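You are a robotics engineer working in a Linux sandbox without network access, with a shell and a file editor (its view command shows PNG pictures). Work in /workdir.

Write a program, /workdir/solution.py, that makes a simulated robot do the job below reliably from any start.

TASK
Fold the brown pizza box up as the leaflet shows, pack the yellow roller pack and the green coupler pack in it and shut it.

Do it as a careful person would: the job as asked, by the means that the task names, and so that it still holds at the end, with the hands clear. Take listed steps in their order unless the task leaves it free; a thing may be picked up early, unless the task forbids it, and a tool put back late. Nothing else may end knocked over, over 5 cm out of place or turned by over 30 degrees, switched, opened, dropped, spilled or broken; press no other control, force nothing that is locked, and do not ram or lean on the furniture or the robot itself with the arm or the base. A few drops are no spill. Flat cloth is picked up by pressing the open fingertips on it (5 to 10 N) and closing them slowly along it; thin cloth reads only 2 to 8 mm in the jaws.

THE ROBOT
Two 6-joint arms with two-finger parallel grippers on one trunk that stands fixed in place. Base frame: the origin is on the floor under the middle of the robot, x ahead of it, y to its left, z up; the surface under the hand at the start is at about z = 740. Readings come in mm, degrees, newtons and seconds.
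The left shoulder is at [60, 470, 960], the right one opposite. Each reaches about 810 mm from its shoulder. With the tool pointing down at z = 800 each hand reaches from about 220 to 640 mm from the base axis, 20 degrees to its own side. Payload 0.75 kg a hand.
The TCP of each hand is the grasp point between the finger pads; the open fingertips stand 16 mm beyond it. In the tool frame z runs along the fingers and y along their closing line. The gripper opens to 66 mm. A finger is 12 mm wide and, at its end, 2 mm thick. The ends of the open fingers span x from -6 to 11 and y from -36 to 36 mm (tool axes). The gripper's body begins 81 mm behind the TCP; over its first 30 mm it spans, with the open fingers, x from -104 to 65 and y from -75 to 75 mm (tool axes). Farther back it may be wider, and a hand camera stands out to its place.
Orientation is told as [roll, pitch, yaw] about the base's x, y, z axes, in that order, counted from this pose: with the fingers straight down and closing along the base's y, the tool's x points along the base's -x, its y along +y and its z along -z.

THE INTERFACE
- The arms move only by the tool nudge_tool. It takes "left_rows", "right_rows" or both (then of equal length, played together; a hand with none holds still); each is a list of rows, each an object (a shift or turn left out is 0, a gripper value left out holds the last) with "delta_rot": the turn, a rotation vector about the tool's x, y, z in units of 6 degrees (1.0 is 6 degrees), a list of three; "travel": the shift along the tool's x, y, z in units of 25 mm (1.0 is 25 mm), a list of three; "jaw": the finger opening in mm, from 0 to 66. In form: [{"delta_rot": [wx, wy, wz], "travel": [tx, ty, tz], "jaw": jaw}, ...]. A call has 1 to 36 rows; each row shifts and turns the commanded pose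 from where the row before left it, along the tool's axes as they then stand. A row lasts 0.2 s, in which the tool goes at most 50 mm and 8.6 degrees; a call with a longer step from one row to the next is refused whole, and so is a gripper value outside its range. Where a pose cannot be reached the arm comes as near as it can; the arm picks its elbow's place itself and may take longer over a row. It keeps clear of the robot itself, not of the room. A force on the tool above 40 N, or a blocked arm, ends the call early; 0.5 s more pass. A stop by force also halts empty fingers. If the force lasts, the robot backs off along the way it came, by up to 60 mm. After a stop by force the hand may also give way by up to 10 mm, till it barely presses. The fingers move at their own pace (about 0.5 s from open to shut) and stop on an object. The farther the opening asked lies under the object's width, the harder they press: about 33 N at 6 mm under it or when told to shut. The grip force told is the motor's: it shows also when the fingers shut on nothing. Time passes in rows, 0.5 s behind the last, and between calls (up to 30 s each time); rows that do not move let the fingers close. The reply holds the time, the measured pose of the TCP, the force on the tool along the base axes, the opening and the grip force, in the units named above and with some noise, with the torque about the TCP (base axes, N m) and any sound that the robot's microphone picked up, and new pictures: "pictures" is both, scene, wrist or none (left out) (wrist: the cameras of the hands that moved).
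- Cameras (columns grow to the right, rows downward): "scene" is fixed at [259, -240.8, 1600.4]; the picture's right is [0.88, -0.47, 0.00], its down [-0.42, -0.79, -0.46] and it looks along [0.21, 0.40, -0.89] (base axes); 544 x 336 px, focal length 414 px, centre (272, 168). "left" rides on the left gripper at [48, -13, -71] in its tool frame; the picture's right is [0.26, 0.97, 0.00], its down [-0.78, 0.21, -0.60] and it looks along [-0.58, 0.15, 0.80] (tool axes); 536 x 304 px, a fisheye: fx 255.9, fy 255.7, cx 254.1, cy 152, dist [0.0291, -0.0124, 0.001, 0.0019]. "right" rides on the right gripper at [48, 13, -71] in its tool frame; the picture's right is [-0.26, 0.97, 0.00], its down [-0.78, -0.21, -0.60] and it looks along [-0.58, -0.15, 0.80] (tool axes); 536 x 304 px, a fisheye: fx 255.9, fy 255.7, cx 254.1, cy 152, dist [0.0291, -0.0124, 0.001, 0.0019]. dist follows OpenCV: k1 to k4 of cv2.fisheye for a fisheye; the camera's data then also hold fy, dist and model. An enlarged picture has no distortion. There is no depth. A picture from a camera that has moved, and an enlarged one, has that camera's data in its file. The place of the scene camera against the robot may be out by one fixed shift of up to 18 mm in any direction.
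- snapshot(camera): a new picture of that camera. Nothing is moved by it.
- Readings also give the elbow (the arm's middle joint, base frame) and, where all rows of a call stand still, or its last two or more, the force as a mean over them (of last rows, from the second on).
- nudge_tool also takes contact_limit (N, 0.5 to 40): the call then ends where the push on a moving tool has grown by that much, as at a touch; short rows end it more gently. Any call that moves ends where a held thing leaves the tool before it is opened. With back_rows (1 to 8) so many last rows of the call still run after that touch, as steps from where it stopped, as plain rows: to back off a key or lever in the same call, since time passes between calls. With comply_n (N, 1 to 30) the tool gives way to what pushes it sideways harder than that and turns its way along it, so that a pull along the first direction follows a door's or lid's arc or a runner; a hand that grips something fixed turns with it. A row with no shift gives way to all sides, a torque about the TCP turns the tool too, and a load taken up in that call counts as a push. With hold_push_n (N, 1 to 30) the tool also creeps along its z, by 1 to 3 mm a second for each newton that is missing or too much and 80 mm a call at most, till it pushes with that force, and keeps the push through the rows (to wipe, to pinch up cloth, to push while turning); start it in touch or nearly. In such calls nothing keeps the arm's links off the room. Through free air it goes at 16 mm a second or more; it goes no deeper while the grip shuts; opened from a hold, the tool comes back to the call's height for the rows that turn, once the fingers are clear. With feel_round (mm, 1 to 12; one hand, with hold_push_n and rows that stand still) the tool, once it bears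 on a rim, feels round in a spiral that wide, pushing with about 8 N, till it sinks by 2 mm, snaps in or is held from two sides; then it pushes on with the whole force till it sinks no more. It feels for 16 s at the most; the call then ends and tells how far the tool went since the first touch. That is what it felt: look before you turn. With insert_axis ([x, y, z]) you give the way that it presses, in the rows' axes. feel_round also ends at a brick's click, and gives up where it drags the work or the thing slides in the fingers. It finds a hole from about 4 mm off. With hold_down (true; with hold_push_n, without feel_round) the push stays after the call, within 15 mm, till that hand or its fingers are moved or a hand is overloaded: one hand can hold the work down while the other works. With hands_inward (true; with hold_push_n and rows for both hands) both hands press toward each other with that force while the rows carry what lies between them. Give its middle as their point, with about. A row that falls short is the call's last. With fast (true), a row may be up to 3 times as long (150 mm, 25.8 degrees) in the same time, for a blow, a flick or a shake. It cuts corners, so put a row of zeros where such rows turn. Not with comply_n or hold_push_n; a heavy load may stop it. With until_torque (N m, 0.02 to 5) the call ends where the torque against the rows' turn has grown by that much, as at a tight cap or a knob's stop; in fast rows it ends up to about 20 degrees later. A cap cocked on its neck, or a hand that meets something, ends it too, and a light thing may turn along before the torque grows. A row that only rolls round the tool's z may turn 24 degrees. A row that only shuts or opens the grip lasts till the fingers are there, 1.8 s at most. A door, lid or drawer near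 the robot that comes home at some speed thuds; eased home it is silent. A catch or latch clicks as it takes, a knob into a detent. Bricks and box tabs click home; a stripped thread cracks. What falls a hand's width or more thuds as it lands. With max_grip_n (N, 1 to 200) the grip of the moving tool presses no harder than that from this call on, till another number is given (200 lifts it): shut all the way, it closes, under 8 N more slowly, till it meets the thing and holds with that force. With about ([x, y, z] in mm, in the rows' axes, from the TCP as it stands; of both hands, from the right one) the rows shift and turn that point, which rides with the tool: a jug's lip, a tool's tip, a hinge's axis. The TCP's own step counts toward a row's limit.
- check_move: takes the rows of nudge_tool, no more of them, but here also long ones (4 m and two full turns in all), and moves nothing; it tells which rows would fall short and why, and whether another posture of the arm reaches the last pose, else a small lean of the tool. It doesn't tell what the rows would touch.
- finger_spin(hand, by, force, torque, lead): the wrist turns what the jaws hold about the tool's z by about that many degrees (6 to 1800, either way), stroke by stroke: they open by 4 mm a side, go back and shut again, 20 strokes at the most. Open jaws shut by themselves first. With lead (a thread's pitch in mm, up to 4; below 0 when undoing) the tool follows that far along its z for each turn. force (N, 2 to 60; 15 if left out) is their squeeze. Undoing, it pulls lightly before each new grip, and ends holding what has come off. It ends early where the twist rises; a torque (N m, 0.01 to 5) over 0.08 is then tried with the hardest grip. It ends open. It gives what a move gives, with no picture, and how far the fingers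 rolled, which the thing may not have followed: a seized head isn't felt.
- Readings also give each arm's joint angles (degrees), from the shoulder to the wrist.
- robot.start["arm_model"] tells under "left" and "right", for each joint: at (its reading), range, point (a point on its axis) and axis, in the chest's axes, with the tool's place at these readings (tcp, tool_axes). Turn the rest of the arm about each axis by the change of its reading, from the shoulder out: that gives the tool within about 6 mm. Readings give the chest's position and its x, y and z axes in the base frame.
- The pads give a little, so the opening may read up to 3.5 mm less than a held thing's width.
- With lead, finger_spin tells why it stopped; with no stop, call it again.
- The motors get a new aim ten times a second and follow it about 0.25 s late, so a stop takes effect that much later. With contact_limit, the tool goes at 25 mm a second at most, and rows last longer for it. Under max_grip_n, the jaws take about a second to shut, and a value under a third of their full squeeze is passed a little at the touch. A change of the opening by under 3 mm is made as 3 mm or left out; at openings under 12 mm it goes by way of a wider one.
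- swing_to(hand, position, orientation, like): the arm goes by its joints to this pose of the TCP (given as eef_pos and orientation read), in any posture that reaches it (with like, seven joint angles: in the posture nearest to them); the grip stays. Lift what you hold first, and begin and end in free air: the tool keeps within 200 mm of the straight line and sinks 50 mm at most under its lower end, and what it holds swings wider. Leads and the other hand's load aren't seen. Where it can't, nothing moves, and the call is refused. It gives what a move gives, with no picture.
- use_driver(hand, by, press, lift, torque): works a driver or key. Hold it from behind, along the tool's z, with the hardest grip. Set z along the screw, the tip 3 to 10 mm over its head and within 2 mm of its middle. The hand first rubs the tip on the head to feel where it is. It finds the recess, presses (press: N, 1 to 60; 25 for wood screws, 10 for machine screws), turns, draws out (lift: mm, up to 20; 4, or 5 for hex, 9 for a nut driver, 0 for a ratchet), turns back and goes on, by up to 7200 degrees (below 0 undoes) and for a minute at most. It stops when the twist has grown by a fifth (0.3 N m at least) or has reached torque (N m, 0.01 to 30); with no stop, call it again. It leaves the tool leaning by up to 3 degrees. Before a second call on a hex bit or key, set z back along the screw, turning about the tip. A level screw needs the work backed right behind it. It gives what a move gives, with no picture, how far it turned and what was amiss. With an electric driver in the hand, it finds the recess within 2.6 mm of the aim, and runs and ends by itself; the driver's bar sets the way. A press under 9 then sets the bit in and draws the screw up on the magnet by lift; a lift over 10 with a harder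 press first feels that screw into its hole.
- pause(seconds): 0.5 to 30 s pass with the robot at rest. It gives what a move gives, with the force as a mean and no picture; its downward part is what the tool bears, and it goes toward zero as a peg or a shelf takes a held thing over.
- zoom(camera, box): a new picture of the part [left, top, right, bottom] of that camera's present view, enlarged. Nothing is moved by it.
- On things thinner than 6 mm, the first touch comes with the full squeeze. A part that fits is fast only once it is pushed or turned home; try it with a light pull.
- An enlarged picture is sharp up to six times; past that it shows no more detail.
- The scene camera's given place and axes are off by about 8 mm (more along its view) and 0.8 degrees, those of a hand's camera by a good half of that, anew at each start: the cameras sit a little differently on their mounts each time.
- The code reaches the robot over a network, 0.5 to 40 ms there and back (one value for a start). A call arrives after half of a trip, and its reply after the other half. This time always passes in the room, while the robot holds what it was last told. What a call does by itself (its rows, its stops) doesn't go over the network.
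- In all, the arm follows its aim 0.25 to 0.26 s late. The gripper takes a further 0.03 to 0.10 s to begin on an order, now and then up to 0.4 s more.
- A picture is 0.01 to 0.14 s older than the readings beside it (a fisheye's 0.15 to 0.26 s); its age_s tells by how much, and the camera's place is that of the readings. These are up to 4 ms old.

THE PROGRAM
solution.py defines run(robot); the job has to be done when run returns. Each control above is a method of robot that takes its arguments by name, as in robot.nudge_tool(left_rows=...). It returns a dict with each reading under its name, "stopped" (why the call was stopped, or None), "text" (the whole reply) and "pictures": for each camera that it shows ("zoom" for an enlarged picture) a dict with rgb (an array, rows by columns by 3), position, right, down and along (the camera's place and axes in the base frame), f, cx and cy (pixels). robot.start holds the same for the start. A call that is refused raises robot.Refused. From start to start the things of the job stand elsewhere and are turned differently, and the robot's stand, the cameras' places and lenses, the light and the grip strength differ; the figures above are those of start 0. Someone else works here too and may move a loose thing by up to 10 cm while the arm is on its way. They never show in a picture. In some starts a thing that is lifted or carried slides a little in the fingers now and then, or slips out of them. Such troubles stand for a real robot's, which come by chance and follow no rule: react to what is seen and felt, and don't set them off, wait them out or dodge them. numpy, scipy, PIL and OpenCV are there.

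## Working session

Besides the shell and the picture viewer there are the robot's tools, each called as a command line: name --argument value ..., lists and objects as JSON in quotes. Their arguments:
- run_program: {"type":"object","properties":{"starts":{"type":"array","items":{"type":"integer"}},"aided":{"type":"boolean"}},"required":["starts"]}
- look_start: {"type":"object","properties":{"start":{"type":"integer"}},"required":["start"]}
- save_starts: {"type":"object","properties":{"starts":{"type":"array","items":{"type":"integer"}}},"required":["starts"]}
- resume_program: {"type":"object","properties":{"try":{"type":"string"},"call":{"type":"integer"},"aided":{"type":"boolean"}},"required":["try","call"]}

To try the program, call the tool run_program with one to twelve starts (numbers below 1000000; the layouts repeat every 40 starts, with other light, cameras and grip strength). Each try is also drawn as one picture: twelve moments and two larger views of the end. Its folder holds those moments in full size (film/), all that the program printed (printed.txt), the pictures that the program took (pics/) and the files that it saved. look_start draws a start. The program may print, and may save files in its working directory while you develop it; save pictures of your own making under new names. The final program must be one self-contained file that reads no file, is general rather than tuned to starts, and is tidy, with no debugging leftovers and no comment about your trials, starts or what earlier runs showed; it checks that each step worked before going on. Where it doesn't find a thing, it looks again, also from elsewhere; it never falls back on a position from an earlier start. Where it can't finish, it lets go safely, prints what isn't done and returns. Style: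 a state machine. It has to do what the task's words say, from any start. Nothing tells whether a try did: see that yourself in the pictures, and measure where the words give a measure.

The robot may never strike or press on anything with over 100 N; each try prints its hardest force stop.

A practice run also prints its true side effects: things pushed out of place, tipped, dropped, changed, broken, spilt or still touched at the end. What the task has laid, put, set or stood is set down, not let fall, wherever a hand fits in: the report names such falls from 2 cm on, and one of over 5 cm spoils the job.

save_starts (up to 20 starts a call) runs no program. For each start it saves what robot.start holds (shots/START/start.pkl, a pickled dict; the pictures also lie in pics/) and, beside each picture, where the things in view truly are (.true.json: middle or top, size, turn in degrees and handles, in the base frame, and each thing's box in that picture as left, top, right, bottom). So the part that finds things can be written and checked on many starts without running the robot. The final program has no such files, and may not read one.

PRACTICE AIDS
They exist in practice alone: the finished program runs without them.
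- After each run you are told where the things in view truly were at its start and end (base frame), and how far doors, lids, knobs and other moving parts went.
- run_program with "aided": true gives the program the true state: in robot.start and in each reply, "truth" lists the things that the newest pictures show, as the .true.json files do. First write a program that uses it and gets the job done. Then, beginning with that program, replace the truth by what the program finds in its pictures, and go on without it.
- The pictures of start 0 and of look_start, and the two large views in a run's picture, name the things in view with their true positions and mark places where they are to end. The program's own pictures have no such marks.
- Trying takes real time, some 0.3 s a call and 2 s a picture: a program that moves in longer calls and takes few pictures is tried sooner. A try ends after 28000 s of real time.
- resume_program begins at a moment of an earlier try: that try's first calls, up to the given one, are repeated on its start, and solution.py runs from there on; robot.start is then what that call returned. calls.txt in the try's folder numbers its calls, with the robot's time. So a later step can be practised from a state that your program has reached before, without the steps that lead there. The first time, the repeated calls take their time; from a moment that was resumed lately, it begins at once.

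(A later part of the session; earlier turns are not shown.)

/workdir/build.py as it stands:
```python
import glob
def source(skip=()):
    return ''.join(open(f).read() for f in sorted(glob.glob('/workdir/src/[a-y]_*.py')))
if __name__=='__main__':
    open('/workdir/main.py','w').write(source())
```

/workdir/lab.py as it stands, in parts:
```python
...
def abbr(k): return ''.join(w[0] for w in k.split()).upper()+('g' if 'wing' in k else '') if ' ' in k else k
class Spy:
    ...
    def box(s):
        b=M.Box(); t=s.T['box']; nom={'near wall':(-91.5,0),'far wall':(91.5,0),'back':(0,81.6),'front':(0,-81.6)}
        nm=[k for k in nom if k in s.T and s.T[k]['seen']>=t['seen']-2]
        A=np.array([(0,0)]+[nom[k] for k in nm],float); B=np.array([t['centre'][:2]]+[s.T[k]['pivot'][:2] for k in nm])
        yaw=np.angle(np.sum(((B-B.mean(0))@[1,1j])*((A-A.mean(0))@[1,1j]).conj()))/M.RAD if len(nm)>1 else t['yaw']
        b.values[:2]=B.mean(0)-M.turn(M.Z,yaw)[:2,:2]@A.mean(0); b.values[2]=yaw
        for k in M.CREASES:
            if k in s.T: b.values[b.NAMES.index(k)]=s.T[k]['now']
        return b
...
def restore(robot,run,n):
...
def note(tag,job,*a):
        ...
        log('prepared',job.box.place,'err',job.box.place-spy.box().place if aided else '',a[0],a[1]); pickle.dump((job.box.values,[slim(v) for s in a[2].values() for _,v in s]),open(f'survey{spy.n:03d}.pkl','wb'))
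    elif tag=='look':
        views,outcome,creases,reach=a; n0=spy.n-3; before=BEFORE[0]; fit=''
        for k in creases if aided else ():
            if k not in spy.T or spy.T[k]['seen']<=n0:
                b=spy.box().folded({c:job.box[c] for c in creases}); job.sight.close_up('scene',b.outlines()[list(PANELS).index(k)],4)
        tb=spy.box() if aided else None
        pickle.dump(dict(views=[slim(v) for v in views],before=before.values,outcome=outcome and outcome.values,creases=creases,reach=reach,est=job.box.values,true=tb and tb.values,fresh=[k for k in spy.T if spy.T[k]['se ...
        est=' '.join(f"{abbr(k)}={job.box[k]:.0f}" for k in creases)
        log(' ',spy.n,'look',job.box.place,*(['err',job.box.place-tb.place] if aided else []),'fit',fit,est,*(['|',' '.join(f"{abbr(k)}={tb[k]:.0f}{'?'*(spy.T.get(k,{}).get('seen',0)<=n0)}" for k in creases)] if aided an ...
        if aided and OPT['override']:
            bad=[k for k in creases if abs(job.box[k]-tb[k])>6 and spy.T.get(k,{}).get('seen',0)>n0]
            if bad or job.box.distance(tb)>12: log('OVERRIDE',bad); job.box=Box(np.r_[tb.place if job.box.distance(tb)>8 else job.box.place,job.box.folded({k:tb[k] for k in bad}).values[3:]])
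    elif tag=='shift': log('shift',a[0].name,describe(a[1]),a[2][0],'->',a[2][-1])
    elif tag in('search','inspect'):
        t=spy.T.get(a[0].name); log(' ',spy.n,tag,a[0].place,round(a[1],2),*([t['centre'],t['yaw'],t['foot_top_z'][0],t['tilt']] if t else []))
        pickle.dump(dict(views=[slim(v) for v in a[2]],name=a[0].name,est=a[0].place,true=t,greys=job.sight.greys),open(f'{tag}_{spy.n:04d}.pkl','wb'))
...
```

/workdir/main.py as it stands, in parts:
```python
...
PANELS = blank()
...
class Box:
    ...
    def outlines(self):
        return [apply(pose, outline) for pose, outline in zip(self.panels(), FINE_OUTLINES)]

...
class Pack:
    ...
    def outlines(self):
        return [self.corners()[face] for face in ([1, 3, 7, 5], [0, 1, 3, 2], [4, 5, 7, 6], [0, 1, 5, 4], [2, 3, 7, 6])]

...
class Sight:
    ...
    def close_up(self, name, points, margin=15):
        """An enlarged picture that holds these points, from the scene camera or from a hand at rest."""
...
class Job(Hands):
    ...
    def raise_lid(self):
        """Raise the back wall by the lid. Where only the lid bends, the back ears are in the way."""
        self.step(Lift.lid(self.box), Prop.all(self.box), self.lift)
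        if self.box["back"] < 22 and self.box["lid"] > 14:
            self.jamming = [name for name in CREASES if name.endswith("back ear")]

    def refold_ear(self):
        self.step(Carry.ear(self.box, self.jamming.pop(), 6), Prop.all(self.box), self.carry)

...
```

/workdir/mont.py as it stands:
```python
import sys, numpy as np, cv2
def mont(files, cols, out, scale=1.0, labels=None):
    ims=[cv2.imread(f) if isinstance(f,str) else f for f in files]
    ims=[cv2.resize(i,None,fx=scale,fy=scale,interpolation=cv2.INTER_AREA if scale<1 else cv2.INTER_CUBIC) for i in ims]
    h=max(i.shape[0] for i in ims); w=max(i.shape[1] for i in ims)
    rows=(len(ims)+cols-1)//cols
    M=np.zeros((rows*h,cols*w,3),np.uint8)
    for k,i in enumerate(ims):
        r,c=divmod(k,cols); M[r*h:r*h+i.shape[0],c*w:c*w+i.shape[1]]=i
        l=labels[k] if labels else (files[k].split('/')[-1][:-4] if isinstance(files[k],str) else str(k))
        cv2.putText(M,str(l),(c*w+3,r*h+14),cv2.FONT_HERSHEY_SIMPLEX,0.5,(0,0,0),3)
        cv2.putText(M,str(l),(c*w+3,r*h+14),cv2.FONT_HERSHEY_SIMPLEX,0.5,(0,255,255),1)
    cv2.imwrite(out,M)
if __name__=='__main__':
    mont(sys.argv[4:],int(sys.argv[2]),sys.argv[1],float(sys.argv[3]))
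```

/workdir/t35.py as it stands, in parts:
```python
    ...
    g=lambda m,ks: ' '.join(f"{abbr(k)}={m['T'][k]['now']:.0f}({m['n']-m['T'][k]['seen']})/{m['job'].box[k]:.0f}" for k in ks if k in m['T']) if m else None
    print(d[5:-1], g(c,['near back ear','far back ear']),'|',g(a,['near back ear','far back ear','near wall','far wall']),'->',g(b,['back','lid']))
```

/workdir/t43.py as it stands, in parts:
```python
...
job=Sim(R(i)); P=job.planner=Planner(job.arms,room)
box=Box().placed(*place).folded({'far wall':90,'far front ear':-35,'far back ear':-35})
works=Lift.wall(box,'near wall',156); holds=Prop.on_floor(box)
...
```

```bash
cd /workdir; grep -n "raise_lid" runs/098_start83/log.txt | head -1; awk '/curl_front/{f=1} f' runs/098_start83/log.txt | cut -c1-210 | head -120; grep -h "==" runs/098_start90/log.txt | cut -d' ' -f2-4 | tr '\n' ';'
```

```text
98:== 443 raise_lid t 751 782
== 376 curl_front t 655 681
plan 9.6 [364.5  55.5   0.3] right Curl front,top,inner tip[   0 -185   65] z[ 0  3 -9] y[0 9 3] crowd 0.0 hold  tip[-40  85   7] z[-3 -5 -8] y[-9  5  0]
  379 look [364.4  55.3   0.2] fit  
     384 pressed l e [-1 -1  0] g 65.4 F 31 0.5 F [ 0.  -3.1 30.5] K [-2.5 -2.6 18.7] sag [-1.3  1.  11.8]
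  386 look [364.8  55.    0.3] fit  
  ! 404 nudge_tool stopped in row 2 (right hand): the held thing left the tool; the commanded pose is now the measured one
  ! 405 nudge_tool stopped in row 2 (right hand): the held thing left the tool; the commanded pose is now the measured one
  ! 406 nudge_tool stopped in row 2 (right hand): the held thing left the tool; the commanded pose is now the measured one
     411 drag r e [ 0  1 -1] g 8.3 F 11 held [ 1.1  0.4 -0.2] 0.1
     412 drag r e [0 1 1] g 8.3 F 18 held [ 1.2  0.5 -0.2] 0.2
     413 drag r e [0 1 2] g 8.3 F 22 held [ 1.2  0.5 -0.3] 0.2
  427 look [365.1  56.8   0.6] fit  front=90 top=76 inner=122
== 427 seat_tabs t 723 759
plan 2.0 [365.1  56.8   0.6] right Prop  tip[  0 -79  58] z[  0   0 -10] y[10  0  0] crowd 0.0 hold None
  430 look [365.8  57.    0.6] fit  
  ! 434 nudge_tool heard: click, click
     435 pressed r e [ 1 -2 -1] g 65.8 F 23 1.3 F [-1.2  0.4 22.8] K [-14.  -21.5  15.7] sag [-6.1 -9.  10.2]
  443 look [365.3  58.    0.6] fit  
== 443 raise_lid t 751 782
plan 7.4 [365.3  58.    0.6] left Lift back,lid,flap tip[  6 308   5] z[  0  -1 -10] y[-2 10 -1] crowd 0.0 hold  tip[  0 -74  60] z[ 0  5 -9] y[10  0  0]
  446 look [365.8  58.4   0.7] fit  
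     451 pressed r e [ 2 -6  0] g 65.8 F 22 -0.2 F [-5.1 -7.4 20.2] K [-4.8 -8.5 14.3] sag [-3.6 -4.  11.2]
  453 look [365.8  58.1   0.6] fit  
     457 down l e [-3  0  0] g 65.8 F 18 0.0 held [ 0.2  0.3 -0.2] 0.3
     459 rock l e [0 6 0] g 66.1 F 28 held [0.8 4.2 0.3] -1.0
     461 up l e [ 1  3 -1] g 65.9 F 12 held [0.9 4.2 0.4] -1.1
  490 look [366.7  60.5  -0. ] fit  back=8 lid=18 flap=2
== 490 refold_ear t 838 872
plan 7.0 [366.7  60.5  -0. ] left Carry NBE tip[-48  72  34] z[  0   0 -10] y[ 1 10  0] crowd 0.0 hold  tip[  0 -75  62] z[ 0  8 -6] y[-10   0   0]
  493 look [367.   61.4   0.1] fit  
     498 pressed r e [ 4 -7 -1] g 65.8 F 19 -1.9 F [-1.  -3.2 19. ] K [-1.9 -3.8 12.7] sag [-2.1 -2.  11.7]
  500 look [367.   61.5   0.1] fit  
     504 gripped l e [ 0  0 -1] g 1.8 F 3 held [ 0.3  0.1 -0.1] -0.2
     506 dwelt l e [5 2 0] g 2.2 F 11 held [ 0.5 -0.   0. ] -0.3
  519 look [365.5  63.1  -0.3] fit  NBE=101
== 519 refold_ear t 886 926
plan 2.0 [365.5  63.1  -0.3] left Carry FBE tip[48 78 34] z[ -3   0 -10] y[ 0 10  0] crowd 0.0 hold  tip[  0 -74  59] z[ 0  3 -9] y[10  0  0]
  522 look [365.8  63.8  -0.2] fit  
     527 pressed r e [ 3 -4  0] g 65.8 F 18 0.5 F [-4.2 -5.3 17.1] K [ 1.4 -0.7 11.2] sag [-4.4 -5.6 10.8]
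  529 look [365.9  63.8  -0.1] fit  
     533 gripped l e [-2  1 -3] g 1.8 F 3 held [ 0.2 -0.1 -0.3] 0.3
     535 dwelt l e [-10   1  -6] g 3.8 F 5 held [ 4.5 -3.1 -0.4] 0.1
  548 look [367.   63.9   1.1] fit  FBE=106
== 548 raise_lid t 938 984
plan 2.9 [367.   63.9   1.1] left Lift back,lid,flap tip[  0 286  99] z[ 0 -3 -9] y[ 0  9 -3] crowd 0.0 hold  tip[  0 -74  60] z[ 0  5 -9] y[10  0  0]
  551 look [367.2  64.7   1.2] fit  
     556 pressed r e [ 1 -6  0] g 65.8 F 20 -0.3 F [-0.9 -3.8 20.1] K [ -7.7 -11.5  14.2] sag [-3.7 -4.2 11.1]
  558 look [367.3  64.7   1.2] fit  
  588 look [367.9  67.    1.2] fit  back=8 lid=19 flap=2
== 588 refold_ear t 1013 1057
plan 11.1 [367.9  67.    1.2] left Carry NBE tip[-48  70  34] z[  3   0 -10] y[ 2 10  0] crowd 0.0 hold  tip[  0 -75  61] z[ 0  6 -8] y[10  0  0]
  591 look [368.2  67.4   1.2] fit  
     596 pressed r e [ 1 -2  0] g 65.8 F 22 0.6 F [-3.4 -3.3 21.7] K [ 0.9 -0.4 14. ] sag [-3.  -3.1 11.5]
  598 look [368.3  68.    1.3] fit  
     602 gripped l e [ 1 -1  0] g 1.8 F 7 held [-0.1  0.3 -0. ] 0.0
     604 dwelt l e [8 2 1] g 2.6 F 6 held [-1.2  1.4  0.3] -0.1
  617 look [367.7  69.    1.3] fit  NBE=102
== 617 refold_ear t 1068 1114
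plan 2.1 [367.7  69.    1.3] left Carry FBE tip[49 66 34] z[-5 -1 -9] y[-3 10  0] crowd 0.0 hold  tip[  0 -74  59] z[ 0  3 -9] y[10  0  0]
  620 look [367.8  69.9   1.4] fit  
     625 pressed r e [ 1 -3  0] g 65.6 F 20 0.3 F [-3.6 -4.8 18.7] K [-1.  -1.8 12.9] sag [-4.7 -5.9 10.7]
  627 look [368.   70.1   1.4] fit  
     633 gripped l e [-11  -5  -8] g 1.9 F 10 held [-0.1  0.4 -0.1] 0.1
  ! 634 nudge_tool stopped in row 13 (left hand): the arm was blocked; the commanded pose is now the measured one
  646 look [376.9  62.3   0.5] fit  FBE=96
TROUBLE stopped in row 13 (left hand): the arm was blocked; the commanded pose is now the measured one
  649 look [376.8  62.5   0.5] fit  
== 649 raise_lid t 1114 1167
plan 3.3 [376.8  62.5   0.5] left Lift back,lid,flap tip[  0 285 102] z[-3 -3 -9] y[ 0  9 -3] crowd 0.0 hold  tip[  0 -74  60] z[ 0  5 -9] y[10  0  0]
  652 look [377.1  63.2   0.6] fit  
     655 pressed r e [ 1 -6  0] g 65.9 F 19 0.1 F [-3.7 -4.7 17.6] K [ -6.7 -10.4  14.3] sag [-3.9 -4.3 11.1]
  657 look [377.2  63.3   0.6] fit  
  687 look [377.8  65.3   0.8] fit  back=8 lid=19 flap=2
== 687 refold_ear t 1189 1242
plan 15.5 [377.8  65.3   0.8] left Carry NBE tip[-49  69  34] z[  0   0 -10] y[ 2 10  0] crowd 0.0 hold  tip[  0 -75  62] z[ 0  8 -6] y[-10   0   0]
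  690 look [378.1  65.8   0.8] fit  
     694 pressed r e [ 3 -3  0] g 65.0 F 28 -0.7 F [-4.1 -7.1 26.9] K [-5.3 -5.8 17.9] sag [-2.5 -2.3 11.7]
  696 look [378.2  66.3   1. ] fit  
     701 gripped l e [-1 -1 -1] g 1.8 F 6 held [-0.3  0.3  0.1] -0.1
     703 dwelt l e [7 4 0] g 2.2 F 5 held [-0.   0.4  0.1] -0.1
  716 look [378.   67.4   1.3] fit  NBE=103
== 716 refold_ear t 1236 1297
plan 2.1 [378.   67.4   1.3] left Carry FBE tip[48 73 34] z[  0   0 -10] y[-1 10  0] crowd 0.0 hold  tip[  0 -74  60] z[ 0  5 -9] y[-10   0   0]
  719 look [378.3  68.3   1.4] fit  
     724 pressed r e [ 3 -5  0] g 65.8 F 19 -0.3 F [ 1.3  0.2 19.3] K [-4.3 -7.8 11.6] sag [-4.3 -4.8 11. ]
  726 look [378.3  68.4   1.4] fit  
     730 gripped l e [-1  0 -1] g 1.8 F 5 held [-0.1  0.1 -0.1] 0.1
     732 dwelt l e [-6  0 -2] g 2.6 F 22 held [ 1.2 -0.9  0. ] -0.3
  745 look [379.5  68.2   1.1] fit  FBE=105
== 745 raise_lid t 1281 1348
plan 7.3 [379.5  68.2   1.1] left Lift back,lid,flap tip[-35 287  97] z[ 0 -3 -9] y[ 0  9 -3] crowd 0.0 hold  tip[  0 -74  60] z[ 0  5 -9] y[10  0  0]
  748 look [379.7  68.8   1.2] fit  
     753 pressed r e [ 0 -7  0] g 65.6 F 23 -0.7 F [-6.5 -6.8 20.6] K [-12.  -15.9  14.4] sag [-4.1 -4.5 11.1]
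  755 look [379.8  69.    1.2] fit  
  784 look [380.8  73.    1.4] fit  back=8 lid=18 flap=2
== 784 refold_ear t 1356 1428
plan 18.8 [380.8  73.    1.4] left Carry NBE tip[-49  69  34] z[  3  -1 -10] y[ 2 10  0] crowd 0.0 hold  tip[  0 -75  61] z[ 0  6 -8] y[10  0  0]
  787 look [381.1  73.5   1.5] fit  
     792 pressed r e [ 0 -3  0] g 65.6 F 20 1.1 F [ 0.4 -1.4 20.4] K [-7.9 -9.6 14.9] sag [-3.4 -3.4 11.4]
  794 look [381.4  73.7   1.6] fit  
     798 gripped l e [ 1 -1  1] g 1.8 F 5 held [ 0.1 -0.  -0. ] -0.1
     800 dwelt l e [8 1 1] g 2.2 F 4 held [-0.7  0.3 -0. ] 0.0
  813 look [380.6  74.3   1.7] fit  NBE=103
END 813  t 1411 1489
0 prepare t;75 free_blank t;119 prepare t;194 free_blank t;239 prepare t;315 free_blank t;359 prepare t;435 raise_wall FW;493 raise_wall NW;552 fold_ear FFE;581 fold_ear FFE;610 fold_ear FFE;654 fold_ear NBE;700 raise_front t;741 curl_front t;792 seat_tabs t;806 raise_lid t;870 bend_wing FWg;897 bend_wing FWg;945 press_wing FWg;991 press_wing FWg;1022 raise_lid t;1063 bend_flap t;1092 stow YRP;1124 stow GCP;1165 shut_lid t;
```

```bash
cd /workdir; ls runs/098_start83/pics | grep png | awk -F_ '$1>=455 && $1<=640' | tr '\n' ' '; sed -n 1,75p runs/098_start83/log.txt | grep -v "look\|pressed" | cut -c1-170
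```

```text
472_zoom.png 473_zoom.png 474_zoom.png 476_zoom.png 477_zoom.png 489_zoom.png 490_zoom.png 491_zoom.png 493_zoom.png 494_zoom.png 500_zoom.png 501_zoom.png 538_zoom.png 539_zoom.png 540_zoom.png 542_zoom.png 543_zoom.png 549_zoom.png 550_zoom.png 568_zoom.png 569_zoom.png 570_zoom.png 572_zoom.png 573_zoom.png 579_zoom.png 580_zoom.png 598_zoom.png 599_zoom.png 600_zoom.png 602_zoom.png 603_zoom.png 609_zoom.png 610_zoom.png 639_zoom.png 640_zoom.png == 0 prepare t 0 0
prepared [415.6  92.4  17.9] err  14 [233, 238, 210]
== 75 raise_wall FW NW t 112 117
plan 17.4 [415.6  92.4  17.9] right Lift NW tip[-119  -26    5] z[  1   0 -10] y[-10   2  -1] crowd 0.0 hold  tip[40 25  7] z[-3 -5 -8] y[-9  5  0]
     90 down r e [-2  0  0] g 65.9 F 21 1.7 held [ 0.2  0.5 -0.3] 0.2
     92 rock r e [-4  6 -3] g 65.9 F 6 held [-1.2  7.2 -0. ] -2.3
     94 up r e [-2  6 -5] g 65.9 F 12 held [-1.3  7.4 -0. ] -2.5
== 118 raise_wall FW t 187 189
plan 31.4 [415.5  95.4  18.2] left Lift FW tip[119  61   5] z[ -1   0 -10] y[10 -2 -1] crowd 11.7 hold  tip[  0 -55   7] z[ 5  0 -8] y[  0 -10   0]
     132 down l e [ 2 -1  0] g 65.8 F 13 1.3 held [-0.2 -0.3 -0. ] -0.1
     134 rock l e [-5  7 -1] g 65.9 F 20 held [-2.4  1.6  0.3] 0.3
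     136 up l e [-3  9 -5] g 65.9 F 15 held [-2.8  1.9  0.3] 0.4
== 160 fold_ear FFE FBE NFE NBE t 260 275
plan 1.8 [406.9  93.   21.5] right Carry NFE tip[-111 -110   33] z[  0  -3 -10] y[10 -1  1] crowd 0.0 hold  tip[40 85  4] z[  0   0 -10] y[5 9 0]
     175 gripped r e [0 1 0] g 1.8 F 3 held [-0.2  0.1 -0. ] 0.2
     177 dwelt r e [ 2 -1 -1] g 1.8 F 7 held [-0.1  0.2 -0.1] 0.3
== 190 fold_ear FFE FBE NBE t 318 340
plan 7.8 [406.3  93.9  21.5] left Carry FBE tip[112 118  33] z[ -1   3 -10] y[10  0 -1] crowd 0.0 hold  tip[   0 -108    6] z[  3   0 -10] y[  0 -10   0]
     204 gripped l e [-1 -2  1] g 1.8 F 13 held [-0.1 -0.4 -0. ] 0.1
     206 dwelt l e [-3  3  2] g 2.6 F 4 held [-1.3 -2.5 -0.2] -0.5
== 219 fold_ear FFE NBE t 373 407
plan 19.6 [318.  54.  -9.] right Carry FFE tip[ 109 -112   33] z[ -1   0 -10] y[-10   0   1] crowd 0.0 hold  tip[-40  85   4] z[  0   0 -10] y[  0 -10   0]
shift left Carry FW tip[ 94 -30  30] z[-1 -3 -9] y[10  0 -1] [404.5  90.4  20.8] -> [318.  54.  -9.]
     226 gripped l e [ 0 -2  0] g 1.8 F 13
     229 shifted l e [ 1 -2  2] g 1.8 F 10
plan 3.1 [319.4  55.1  -8.7] right Carry FFE tip[ 109 -112   33] z[ -1   0 -10] y[-10   0   1] crowd 0.0 hold  tip[-40  85   4] z[  0   0 -10] y[  0 -10   0]
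     253 gripped r e [-1 -1 -1] g 1.8 F 15 held [-0.5  0.1  0.1] 0.4
     255 dwelt r e [1 0 1] g 1.8 F 12 held [-0.4  0.6 -0. ] 0.6
== 269 fold_ear NBE t 474 499
plan 25.8 [366.  54.  -9.] left Carry NBE tip[-116  116   33] z[  1   0 -10] y[-10  -1  -1] crowd 0.0 hold  tip[ -40 -108    7] z[-3  5 -8] y[9 5 0]
shift left Carry FW tip[ 94 -30  30] z[-1 -6 -8] y[-10   0   1] [318.7  56.4  -8.6] -> [366.  54.  -9.]
     275 gripped l e [ 1 -1 -1] g 1.8 F 11
     276 shifted l e [ 1  0 -1] g 1.8 F 16
plan 13.9 [366.5  52.1  -8. ] left Carry NBE tip[-116  116   33] z[  1   0 -10] y[-10  -1  -1] crowd 0.0 hold  tip[ -40 -108    7] z[-3  5 -8] y[9 5 0]
     299 gripped l e [-1  1  0] g 1.8 F 8 held [-0.  -0.3 -0. ] -0.2
     301 dwelt l e [-1 -5  0] g 1.9 F 13 held [-0.1 -0.3 -0. ] -0.2
== 314 raise_front t 552 575
plan 14.3 [366.  54.   0.] right Lift front,top,inner tip[  21 -167    5] z[  0   1 -10] y[ 2 10  1] crowd 0.0 hold  tip[40 85  4] z[  0   0 -10] y[ 5 -9  0]
shift left Carry FW tip[ 94 -30  30] z[-1 -6 -8] y[-10   0   1] [365.   50.   -7.7] -> [366.  54.   0.]
     320 gripped l e [ 1  0 -1] g 1.8 F 11
     323 shifted l e [-1  0  0] g 1.8 F 17
plan 3.1 [365.1  53.7   0.1] right Lift front,top,inner tip[  21 -167    5] z[  0   1 -10] y[ 2 10  1] crowd 0.0 hold  tip[40 85  4] z[  0   0 -10] y[ 5 -9  0]
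```

```bash
cd /workdir; sed -n 1,330p src/f_moves.py
```

```text
# ---------------------------------------------------------------- the hand's shape

def faces(corners):
    return np.unique(ConvexHull(corners).equations.round(4), axis=0)


FINGER = np.vstack([block((-1.6, 10), (0, 2), (TIP_Z,)), block((-27, 27), (6.5, 30), (-59,)),
                    block((-27, 27), (8, 42), (-81,))])
BODY = [block((-28, 28), (-52, 52), (-81, -130)), block((-104, -28), (-24, 24), (-95, -135)),
        block((28, 65), (-30, 30), (-60, -100)), block((-40, 40), (-35, 35), (-130, -240))]
FINGER_FACES, BODY_FACES = faces(FINGER), [faces(part) for part in BODY]
BODY_POINTS = np.unique([(a + b) / 2 for part in BODY for a, b in product(part, part) if (a != b).sum() < 2], axis=0)


def outside(planes, points):
    """About how far points are from a convex solid."""
    return (points @ planes[:, :3].T + planes[:, 3]).max(axis=-1)


def from_fingers(points, gap):
    return outside(FINGER_FACES, np.stack([points[..., 0], abs(points[..., 1]) - gap / 2, points[..., 2]], axis=-1))


def from_body(points):
    return np.min([outside(planes, points) for planes in BODY_FACES], axis=0)


def hand_points(gap):
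    finger = np.vstack([FINGER, (FINGER[:4] + FINGER[4:8]) / 2]) + Y * gap / 2
    return np.vstack([BODY_POINTS, finger, finger * [1, -1, 1]])


def standing(point, attitude, y=0.0):
    """The tool pose in which the lower corner of tip(y) is at the height of a point, and its middle over it."""
    return tool_at(np.asarray(point) + Z * TIP_HALF * abs(attitude[2, 0]), attitude, y)


def touching(box, panel, spot, attitude, gap, y):
    """The tool pose in which the finger at y just touches a panel's outer face, with its end over a spot."""
    pose = box.local[panel]
    normal = -pose[:3, 2]
    across = abs(normal @ attitude[:3, 0]) * TIP_HALF + CARD / 2
    start = tool_at(apply(pose, spot) + across * normal, attitude, y)
    face = apply(invert(start) @ pose, FACES[panel] - Z * CARD / 2)
    backs = np.arange(0.0, 45, 1.5)
    points = face - backs[:, None, None] * (normal @ attitude[:3, :3])
    inside = (from_fingers(points, gap) < 0) & (points[..., 1] * y >= 0)
    back = backs[inside.any(axis=1)].max(initial=-1.0) + 1.0
    return shift(*back * normal) @ start, back


# ---------------------------------------------------------------- moves, in the box frame

FRONT_CHAIN, BACK_CHAIN = ("front", "top", "inner"), ("back", "lid", "flap")


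def springs_to(angle):
    """Where a crease stays after it has been held at an angle for a while."""
    return max(0.0, 0.63 * angle - 5.5)


def shapes(box, creases, stations, size):
    """The box at small steps along stations, each a row of angles for some creases."""
    rows = [np.array(stations[0], float)]
    for station in stations[1:]:
        start = rows[-1]
        count = int(np.ceil(abs(station - start).sum() / size))
        rows += [start + (station - start) * (k + 1) / count for k in range(count)]
    return [box.folded(dict(zip(creases, row))) for row in rows]


def rising(box, creases, stations, size):
    """The box at small steps from its present shape along stations, with no crease opened on the way."""
    present = [box[name] for name in creases]
    return shapes(box, creases, [present] + [np.maximum(present, station) for station in stations], size)


class Move:
    """One way for a hand to do something: keys of (tool pose, opening, shape of the box), the first in free air."""

    touches = ()        # the panels that the fingers may touch
    creases = ()        # the creases that the move is to fold
    footing = ()        # points that have to be over the table
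    pushes = None       # a point and a direction, where the move pushes the blank along the table
    rocking = ()        # poses between the second key and the third
    later = ()          # moves that the same hand goes on with
    bias = (0, 0, 0)    # how far a pressing hand aims aside; on the front wall, this keeps the box from tipping
    lowest = -99.0      # how low the hand has to keep clear of the room
    peak = -1           # the key at which the move turns back
    cost = 0.0

    def __init__(self, keys):
        self.keys = keys
        self.peak %= len(keys)

    @cached_property
    def checks(self):
        rocked = [(pose, *self.keys[1][1:]) for pose in self.rocking[2:4]]
        return self.keys[:2] + rocked + self.keys[self.peak:1:-max(1, self.peak // 6)][::-1]

    @cached_property
    def poses(self):
        poses = [pose for pose, _, _ in self.keys]
        return np.array(poses[:2] + list(self.rocking) + poses[2:6] + poses[6:-1:2] + poses[-1:])

    @cached_property
    def points(self):
        """Where the hand and the card that it moves get to."""
        start = self.keys[0][2].skeleton
        cards = [box.skeleton[np.linalg.norm(box.skeleton - start, axis=1) > 12] for _, _, box in self.checks]
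        points = np.vstack([apply(pose, hand_points(gap)) for pose, gap, _ in self.checks] + cards)
        return points[points[:, 2] > self.lowest]

    @cached_property
    def crowding(self):
        """A cost for coming near the table, or near card that is not to be touched."""
        least = min(apply(pose, BODY_POINTS)[:, 2].min() for pose, _, _ in self.checks) - 6
        for pose, gap, box in self.checks:
            raised = box.cloud[:, 2] > 6
            points = apply(invert(pose), box.cloud[raised])
            others = points[~np.isin(FACE_OWNER[raised], self.touches)]
            least = min(least, from_body(points).min(initial=99) - 2, from_fingers(others, gap).min(initial=99))
        return 2 * max(0.0, 13 - least) if least > 3 else np.inf

    def resembles(self, other):
        return self.touches == other.touches and np.linalg.norm(untwist(invert(self.keys[1][0]) @ other.keys[1][0])) < 12

    def outcome(self, box):
        """The shape that a box is expected to keep after the move."""
        return box.folded({name: max(box[name], springs_to(self.keys[self.peak][2][name])) for name in self.creases})

    def outcomes(self, box):
        """All shapes that a box may well keep after the move."""
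        return [self.outcome(box)]


class Prop(Move):
    """Both open fingertips pressed on the floor or on the finished front wall, to hold the blank or to slide it."""

    def __init__(self, box, spot, heading, lean):
        self.spot = np.array(spot, float)
        attitude = turn(Z, heading) @ turn(Y, lean) @ DOWN
        self.footing = [self.spot + s * attitude[:3, 1] * OPEN / 2 for s in (-1, 1)]
        self.push, self.cost = 20.0, abs(lean) / 12
        super().__init__([(standing(self.spot + height * Z, attitude), OPEN, box) for height in (70, 1)])

    @classmethod
    def on_floor(cls, box):
        """Props on the floor, and at a higher cost on the flat panels next to it."""
        low = -(INNER_EDGE if max(abs(box[name]) for name in FRONT_CHAIN) < 3 else FRONT)
        high = FLAP if max(abs(box["back"]), abs(box["lid"])) < 3 else FRONT
        choices = product((-40, 0, 40), (-150, -108, -55, -25, 25, 55, 85, 120), range(0, 360, 30), (0, 18, -18, 32, -32))
        props = [cls(box, (x, y, CARD), heading, lean) for x, y, heading, lean in choices if low < y < high]
        for prop in props:
            prop.cost += max(0.0, min(abs(y) for _, y, _ in prop.footing) - FRONT + 20) / 3
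        return [prop for prop in props if all(abs(x) < SIDE - 12 and low + 8 < y < high - 8 for x, y, _ in prop.footing)]

    @classmethod
    def on_wall(cls, box, roll, flip):
        prop = cls(box, (0, -79 + TIP_HALF * cos(roll) * np.sign(roll), 56.5), 90 * flip, -flip * roll)
        prop.touches, prop.push = (*FRONT_CHAIN, "far front ear", "near front ear"), 13.0
        prop.cost, prop.bias = 2 + max(0, roll - 30) / 4, (0, 4, 0)
        return prop

    @classmethod
    def all(cls, box):
        return cls.on_floor(box) + [cls.on_wall(box, *choice) for choice in product((20, 30, 40, 50), (-1, 1))]


class Pluck(Move):
    """The jaws pinch up the cloth where it is caught on the card, and pull it up and over the rest of it."""

    lowest = 60.0
    GAP = 44.0

    def __init__(self, box, spot, heading, lean, pull):
        attitude, away = turn(Z, heading) @ turn(Y, lean) @ DOWN, apply(turn(Z, pull), X)
        self.pushes, self.cost = (spot, away), abs(lean) / 6 + 12 * abs(away @ attitude[:3, 1])
        keys = [(standing(spot + height * Z, attitude), self.GAP, box) for height in (70, 1)]
        for length in range(0, 81, 8):
            keys.append((standing(spot + length * away + min(42, 18 + length) * Z, attitude), 0.0, box))
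        self.laying = standing(spot + 28 * away + 14 * Z, attitude)
        self.forces, self.onward = [0 * Z] * len(keys), [away] * len(keys)
        super().__init__(keys)

    @classmethod
    def all(cls, box, snag):
        """Pinches across the strip of cloth that leads from the first point of a snag toward the second."""
        end, further = apply(invert(box.frame()), np.c_[snag, (TABLE + 2,) * 2])
        along = unit(further - end)
        heading = np.arctan2(along[1], along[0]) / RAD
        return [cls(box, end + 12 * along, heading + flip, lean, heading + aside)
                for flip, lean, aside in product((0, 180), (0, -15, 15), range(-45, 46, 15))]


class Lift(Move):
    """The outer pad takes a lying panel by its edge and raises it, with the chain of panels that it ends.

    With one corner of the fingertip pressed against the edge, the finger rocks over onto its other corner.
    That lifts the edge by a few millimetres, enough for the second corner to turn in under it.
    """

    ROLL, YAW = -8.0, 10.0

    def __init__(self, chain, edge, depth, roll, way, along, rock, flip, keep=1.0):
        outward = PANELS[chain[-1]][1]
        axis = np.cross(outward, Z)
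        self.flip, self.touches, self.creases = flip, chain, chain

        def attitude(lean, yaw, roll=self.ROLL):
            heading = np.arctan2(-outward[0], outward[1]) / RAD + 90 * (1 - flip)
            return turn(Z, yaw) @ turn(axis, roll) @ turn(outward, lean) @ turn(Z, heading) @ DOWN

        def under_edge(box):
            """The fingertip's place, the last panel's slope, the tool's roll and the way that the edge goes."""
            slope = sum(box[name] for name in chain)
            corner = apply(box.local[chain[-1]], edge * outward + along * abs(axis) - Z * CARD / 2)
            rolled = np.interp(max(slope, 0.6 * corner[2]), (10, 35), (self.ROLL, roll))
            pad = max(slope, 85 + rolled)
            under = np.interp(slope, (0, 77), (4, depth)) if self.lying else max(depth, 14)
            point = corner - under * (cos(pad) * outward + sin(pad) * Z)
            point[2] = max(point[2], 0 if self.lying else 2)
            return point, slope, rolled, unit(np.cross(axis, corner - PANELS[chain[0]][2] * outward))

        self.lying = apply(way[0].local[chain[-1]], edge * outward)[2] < 13
        start, _, rolled, _ = under_edge(way[0])
        self.outward, self.pushes = outward, (start, outward)
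        yaw = self.YAW * np.sign(rock)
        if self.lying:
            start[2] = 0
            self.footing = [start - 2 * outward, start + 14 * outward]
            down = standing(start + 7 * outward, attitude(0, yaw), flip * OPEN / 2)
            self.rocking = [standing(start + height * Z, attitude(*turns), flip * OPEN / 2) for height, *turns in
                            ((0, 0, yaw), (0, rock / 2, yaw), (0, rock, yaw), (0, rock, -yaw / 2), (6, rock, -yaw / 2))]
        else:
            down = standing(start + 12 * outward, attitude(keep * rock, 0, rolled), flip * OPEN / 2)
        keys = [(shift(*10 * outward + 60 * Z) @ down, OPEN, way[0]), (down, OPEN, way[0])]
        self.forces, self.onward = [0 * Z, 0 * Z], [Z, Z]
        for box in way:
            point, slope, rolled, onward = under_edge(box)
            if self.lying and point[2] < 7:
                continue
            gap = np.interp(slope, (25, 75), (OPEN, 30))
            early = np.interp(point[2], (10, 35), (1, 0)) if self.lying and slope < 90 else 0.0
            turned = attitude(rock * (keep + early * (1 - keep)), -early * yaw / 2, rolled)
            keys.append((standing(point, turned, flip * gap / 2), gap, box))
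            needed = CREASE_MOMENT / (edge - PANELS[chain[0]][2]) * min(1.0, box[chain[0]] / 14)
            hugging = max(np.interp(point[2], (8, 20, 45), (9, 4, 0)) * (slope < 90), np.interp(slope, (20, 55), (5, 0)))
            self.forces.append(needed * onward + hugging * np.cross(axis, onward))
            self.onward.append(onward)
        super().__init__(keys)

    def outcome(self, box):
        """The ears of a side wall meet the flat card on the way, and are bent outward."""
        ears = [name for name in CREASES if PANELS[name][0] == self.creases[-1] and name.endswith("ear")]
        return super().outcome(box).folded(dict.fromkeys(ears, -35))

    @classmethod
    def wall(cls, box, name, angle):
        way = rising(box, [name], [[angle]], 6)
        return [cls([name], SIDE + WALL, 12, -8, way, *choice) for choice in product((-55, -20, 20, 55), (-28, 28), (-1, 1))]

    @classmethod
    def front(cls, box):
        way = rising(box, FRONT_CHAIN, [(14, 12, 11), (30, 17, 13), (95, 17, 13)], 6)
        return [cls(FRONT_CHAIN, INNER_EDGE, 4, -25, way, *choice)
                for choice in product((-15, 15), (-28, 28), (-1, 1), (0, 0.4))]

    @classmethod
    def lid(cls, box):
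        way = rising(box, BACK_CHAIN, [(8, 7, 1), (17, 14, 3), (90, 15, 3), (90, 35, 3)], 3)
        return [cls(BACK_CHAIN, FLAP + FLAP_LENGTH, 14, -20, way, *choice)
                for choice in product((-35, 0, 35), (-28, 28), (-1, 1), (0, 0.6))]


class Curl(Move):
    """The inner finger wipes the inner wall over and down, while the outer one keeps the front wall upright.

    Where the two walls make a hook already, the outer finger raises the front wall first.
    """

    touches = creases = FRONT_CHAIN

    def __init__(self, way, lean, flip):
        self.lean, self.flip = lean, flip
        keys, self.forces, self.onward = [], [0 * Z] * 2, [Z] * 2
        for box in way:
            folded = box["top"] + box["inner"]
            if folded > 70 and box["front"] < 89:
                self.onward.append(box.local["front"][:3, 2])
                self.forces.append(3 * self.onward[-1])
                pose, _ = touching(box, "front", (0, -FRONT - 42, 0), self.attitude(-35), OPEN, flip * OPEN / 2)
                keys.append((pose, OPEN, box))
                continue
            depth, roll = np.interp(folded, (30, 75, 100, 150), (40, 24, 24, 44)), np.interp(folded, (100, 150), (-20, 6))
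            attitude, normal = self.attitude(roll), box.local["inner"][:3, 2]
            pose, _ = touching(box, "inner", (0, -INNER - depth, 0), attitude, OPEN, -flip * OPEN / 2)
            end = apply(pose, tip(-flip * OPEN / 2))
            span = (end[1] + FRONT + CARD / 2) / cos(roll)
            gap = min(OPEN, span + np.interp(folded, (30, 60, 90, 110), (200, 30, 6, 0))) if box["front"] > 89 else OPEN
            keys.append((tool_at(end, attitude, -flip * gap / 2), gap, box))
            self.onward.append(unit(normal + np.interp(folded, (90, 120), (0, 5)) * attitude[:3, 2]))
            self.forces.append(np.interp(folded, (15, 75, 100, 150), (2.5, 6, 6, 4)) * normal)
        for depth in (2.5, 5, 7):
            keys.append((shift(z=-depth) @ keys[len(way) - 1][0], gap, box))
            self.onward.append(attitude[:3, 2])
            self.forces.append(4 * attitude[:3, 2])
        beside = shift(*-11 * self.onward[2]) @ keys[0][0]
        super().__init__([(beside @ shift(z=-45), OPEN, way[0]), (beside, OPEN, way[0])] + keys)

    def attitude(self, roll):
        """The tool astride the front wall, its top rolled inward."""
        return turn(X, -roll) @ turn(Y, -self.lean) @ turn(Z, 90 + 90 * self.flip) @ DOWN

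    @classmethod
    def all(cls, box):
        way = rising(box, FRONT_CHAIN, [(88, 20, 5), (90, 20, 5), (90, 95, 12), (90, 97, 55)], 10)
        return [cls(way, lean, flip) for lean, flip in product((0, -15, 15), (-1, 1))]

    @staticmethod
    def locked(box):
        return box.folded({name: 90 for name in CREASES if name in FRONT_CHAIN or name.endswith(("front ear", "wall"))})

    def outcomes(self, box):
        """Without a click the wall springs back, or its tabs stay caught in the mouths of their slots."""
        return [self.outcome(box), self.locked(box).folded({"top": 75, "inner": 104})]
```

```bash
cd /workdir; P=runs/098_start83/pics; python3 mont.py view/m2.png 3 0.95 $P/472_zoom.png $P/473_zoom.png $P/474_zoom.png $P/538_zoom.png $P/539_zoom.png $P/540_zoom.png $P/598_zoom.png $P/599_zoom.png $P/600_zoom.png; sed -n 330,400p src/f_moves.py
```

```text
class Carry(Move):
    """The jaws grip a panel by its faces and take it along a way and back; they come turned as for the way's start."""

    def __init__(self, box, panel, spot, heading, flip, way, back, touches=(), gap=50.0):
        self.touches, self.creases, self.peak = (panel, *touches), (panel,), len(way) + 1
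        inward = -apply(turn(Z, heading), X)
        grasp = np.eye(4)
        grasp[:3, :3] = np.c_[np.cross(flip * Z, inward), flip * Z, inward]
        grasp = tool_at(spot, grasp)
        poses = [shape.local[panel] @ grasp for shape in way + back[1:]]
        first = shift(*apply(box.local[panel], spot) - apply(poses[0], tip())) @ poses[0]
        super().__init__([(first @ shift(z=-42), gap, box), (first, gap, box)]
                         + [(pose, 0.0, shape) for pose, shape in zip(poses, way + back[1:])])

    @classmethod
    def wall(cls, box, side):
        """Grips on a standing side wall, to take the whole box along."""
        s = dict(SIDES)[side]
        return [cls(box, side + " wall", np.array([s * (SIDE + 29), along, 0]), 90 - 90 * s + lean, flip, [box], [box], gap=40.0)
                for along, lean, flip in product((-30, 0, 30), (0, -18, 18, -34, 34), (-1, 1))]

    @classmethod
    def ear(cls, box, name, more):
        """A back ear is bent farther, by its end: short of square, it stands on the back wall and jams it."""
        side, end, _ = name.split()
        s, wall = dict(SIDES)[side], side + " wall"
        e, along, angle = (-1, 37, 148 + more) if end == "front" else (1, 44, 160 + more)
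        start = box[name] + np.clip(-box[name], 0, 22)
        way = shapes(box, [wall, name], [(box[wall], start), (88, max(start, 40)), (88, angle)], 12)
        back = shapes(box, [wall, name], [(88, angle), (95, 105), (95, 95)], 12)
        spot = np.array([s * (SIDE + 33), e * (EAR + along), 0])
        return [cls(box, name, spot, 90 - 90 * s + lean, flip, way, back, (wall,), 54.0)
                for lean, flip in product((0, -15, 15, -30, 30), (-1, 1))]

    @classmethod
    def wing(cls, box, name, angle):
        s, moves = dict(SIDES)[name.split()[0]], []
        for more in (0, -15, 15):
            bent = (box["back"] + more, angle)
            way = shapes(box, ["back", name], [(box["back"], max(35, box[name])), bent], 12)
            back = shapes(box, ["back", name], [bent, (box["back"], springs_to(angle) + 3)], 12)
            moves += [cls(box, name, np.array([s * (WING + 30), 250, 0]), 90 - s * slant, flip, way, back, ("lid",), 60.0)
                      for slant, flip in product((20, 30, 40, 50, 60), (-1, 1))]
        return moves

    @classmethod
    def flap(cls, box, angle):
        moves = []
        for raised in (20, 35, 50):
            way = shapes(box, ["back", "flap"], [(box["back"], box["flap"]), (raised, angle)], 12)
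            back = shapes(box, ["back", "flap"], [(raised, angle), (box["back"], springs_to(angle) + 7)], 12)
            moves += [cls(box, "flap", np.array([x, FLAP + 27, 0]), heading, flip, way, back, gap=OPEN)
                      for x, heading, flip in product((-30, 0, 30), (50, 70, 90, 110, 130), (-1, 1))]
        return moves


class Shut(Move):
    """One fingertip pushes the lid up from behind, and over; the other ends up behind the back wall, as a stop."""

    touches = creases = BACK_CHAIN
    ROLL = 32.0

    def __init__(self, way, flip):
        attitude = turn(X, -self.ROLL) @ turn(Z, 90 - 90 * flip) @ DOWN
        self.flip, self.at = flip, -flip * OPEN / 2
        keys, self.forces, self.onward = [], [0 * Z] * 2, [Z] * 2
        for box in way:
            slope = box.slope()
            depth, side = np.interp(slope, (45, 125, 155, 180), (22, 85, 94, 99)), turn(X, max(slope, 111 - self.ROLL))
            corner = apply(box.local["lid"], (0, FLAP, -CARD / 2))
```

View /workdir/view/m2.png

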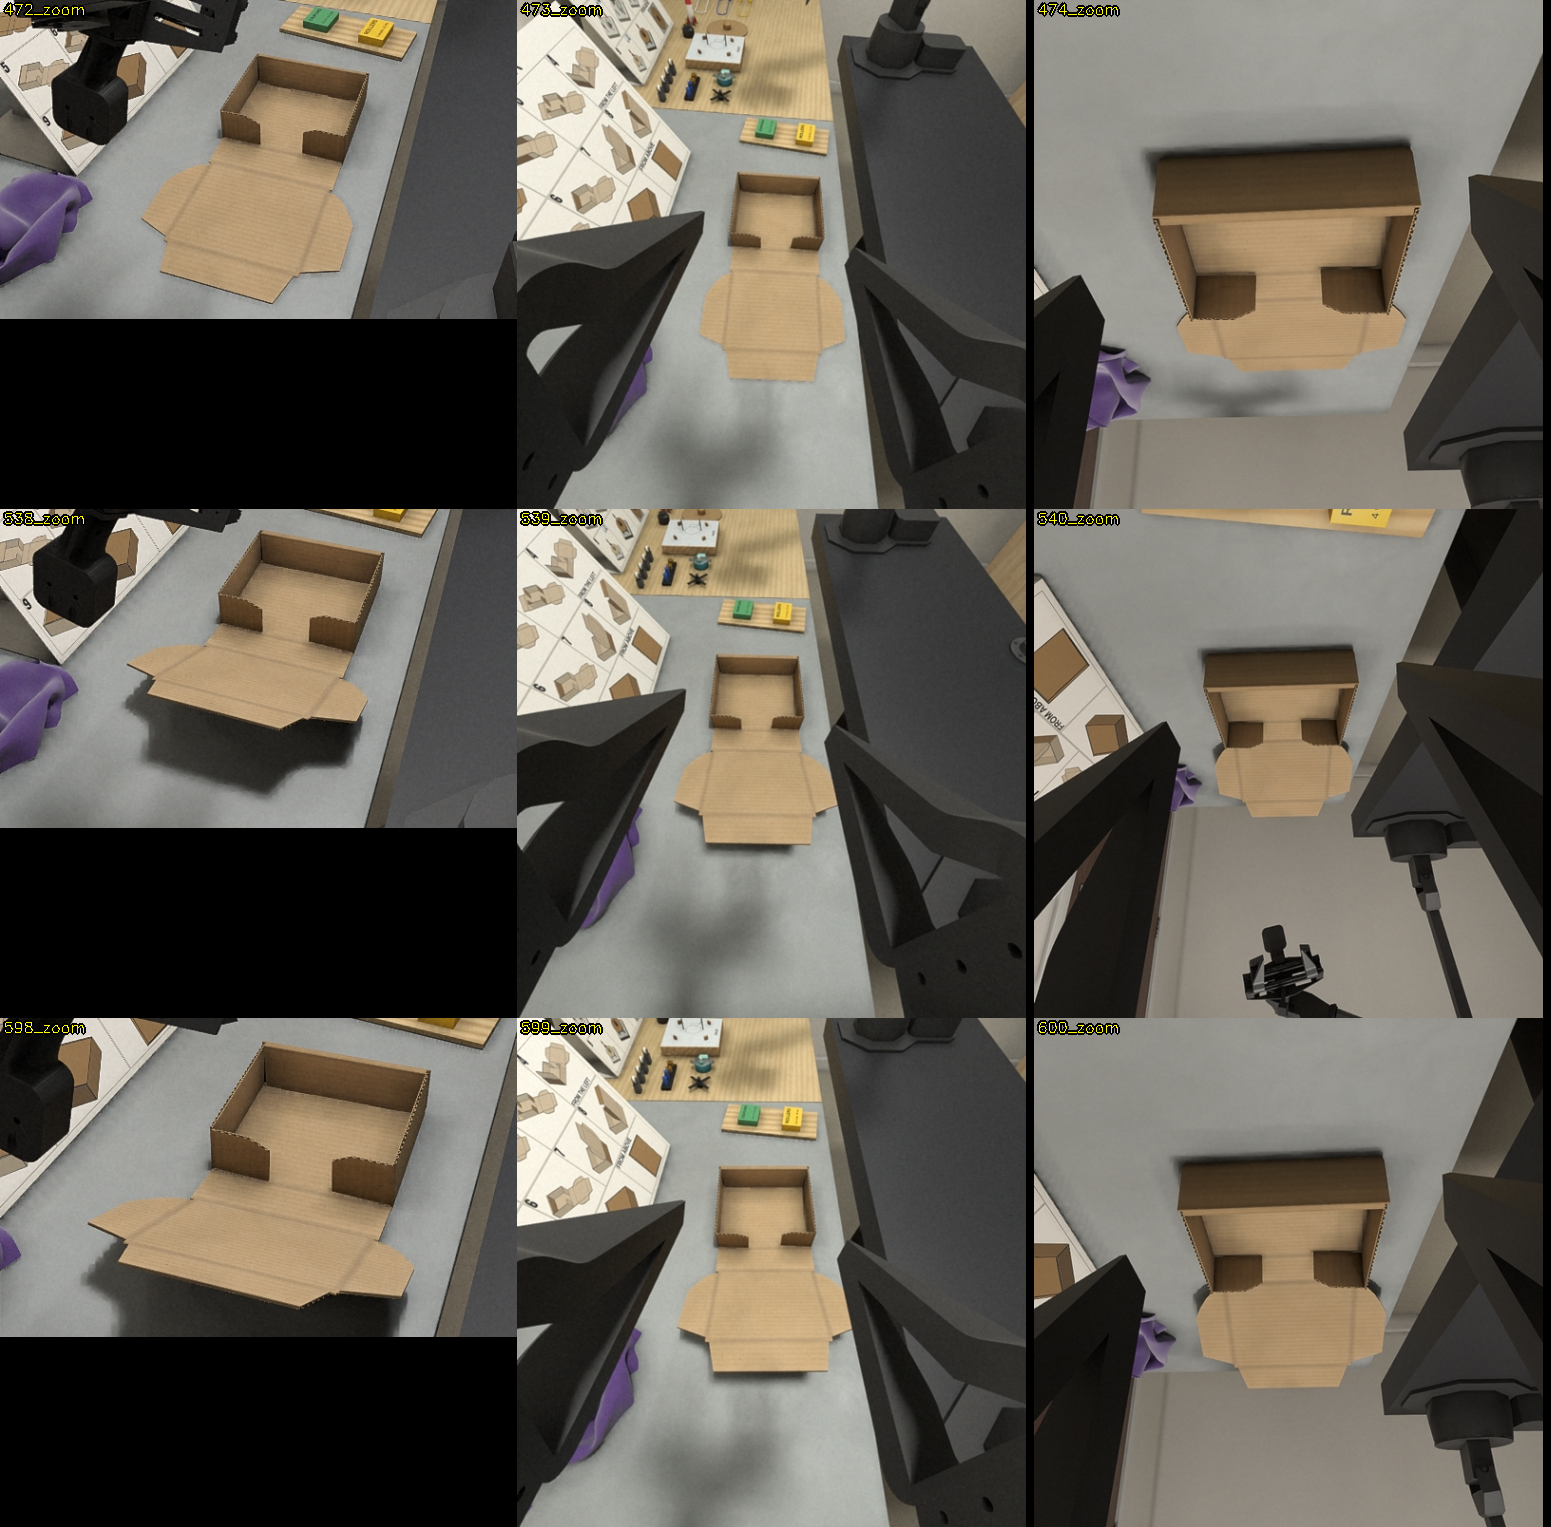

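```bash
cd /workdir; sed -n 160,200p lab.py; cat > solution.py <<'E'
import sys; sys.path.insert(0,'/workdir')
from lab import *
def run(robot):
    job=restore(robot,'098_start83/',443); spy=job.link.robot
    def show(tag):
        for k in ('far back ear','near back ear','far wall','near wall','back'):
            job.sight.close_up('scene',job.box.outlines()[list(PANELS).index(k)],4)
        print(tag,spy.n,' '.join(f"{abbr(k)}={spy.T[k]['now']:.1f}" for k in M.CREASES if k in spy.T), '| est', ' '.join(f"{abbr(k)}={job.box[k]:.0f}" for k in M.CREASES))
    OPT.update(override=False)
    show('start')
    job.raise_lid(); show('raised')
    for _ in range(2):
        job.refold_ear(); show('refolded')
E
```

```text
        inner(s,targets,**o); job=JOB[0]
        for a in targets[0]:
            if a.name==side and when(a):
                spy=s.robot; P=M.invert(job.box.frame())@a.pose()
                if pics:
                    v=job.sight.close_up('scene',np.vstack([M.apply(a.pose(),[[0,0,0]]),M.apply(job.box.frame(),[[0,100,0]])]),60); cv2.imwrite(f'pk{spy.n:04d}.png',v.rgb[...,::-1].astype(np.uint8))
                log('   T',spy.n,len(targets),'tip',apply(P,tip()),'z',P[:3,2]*10,'lag',a.lag()@job.box.frame()[:3,:3],'g',a.gap(),'F',a.force()@job.box.frame()[:3,:3],spy.angles(names))
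    M.Link.send=send
```

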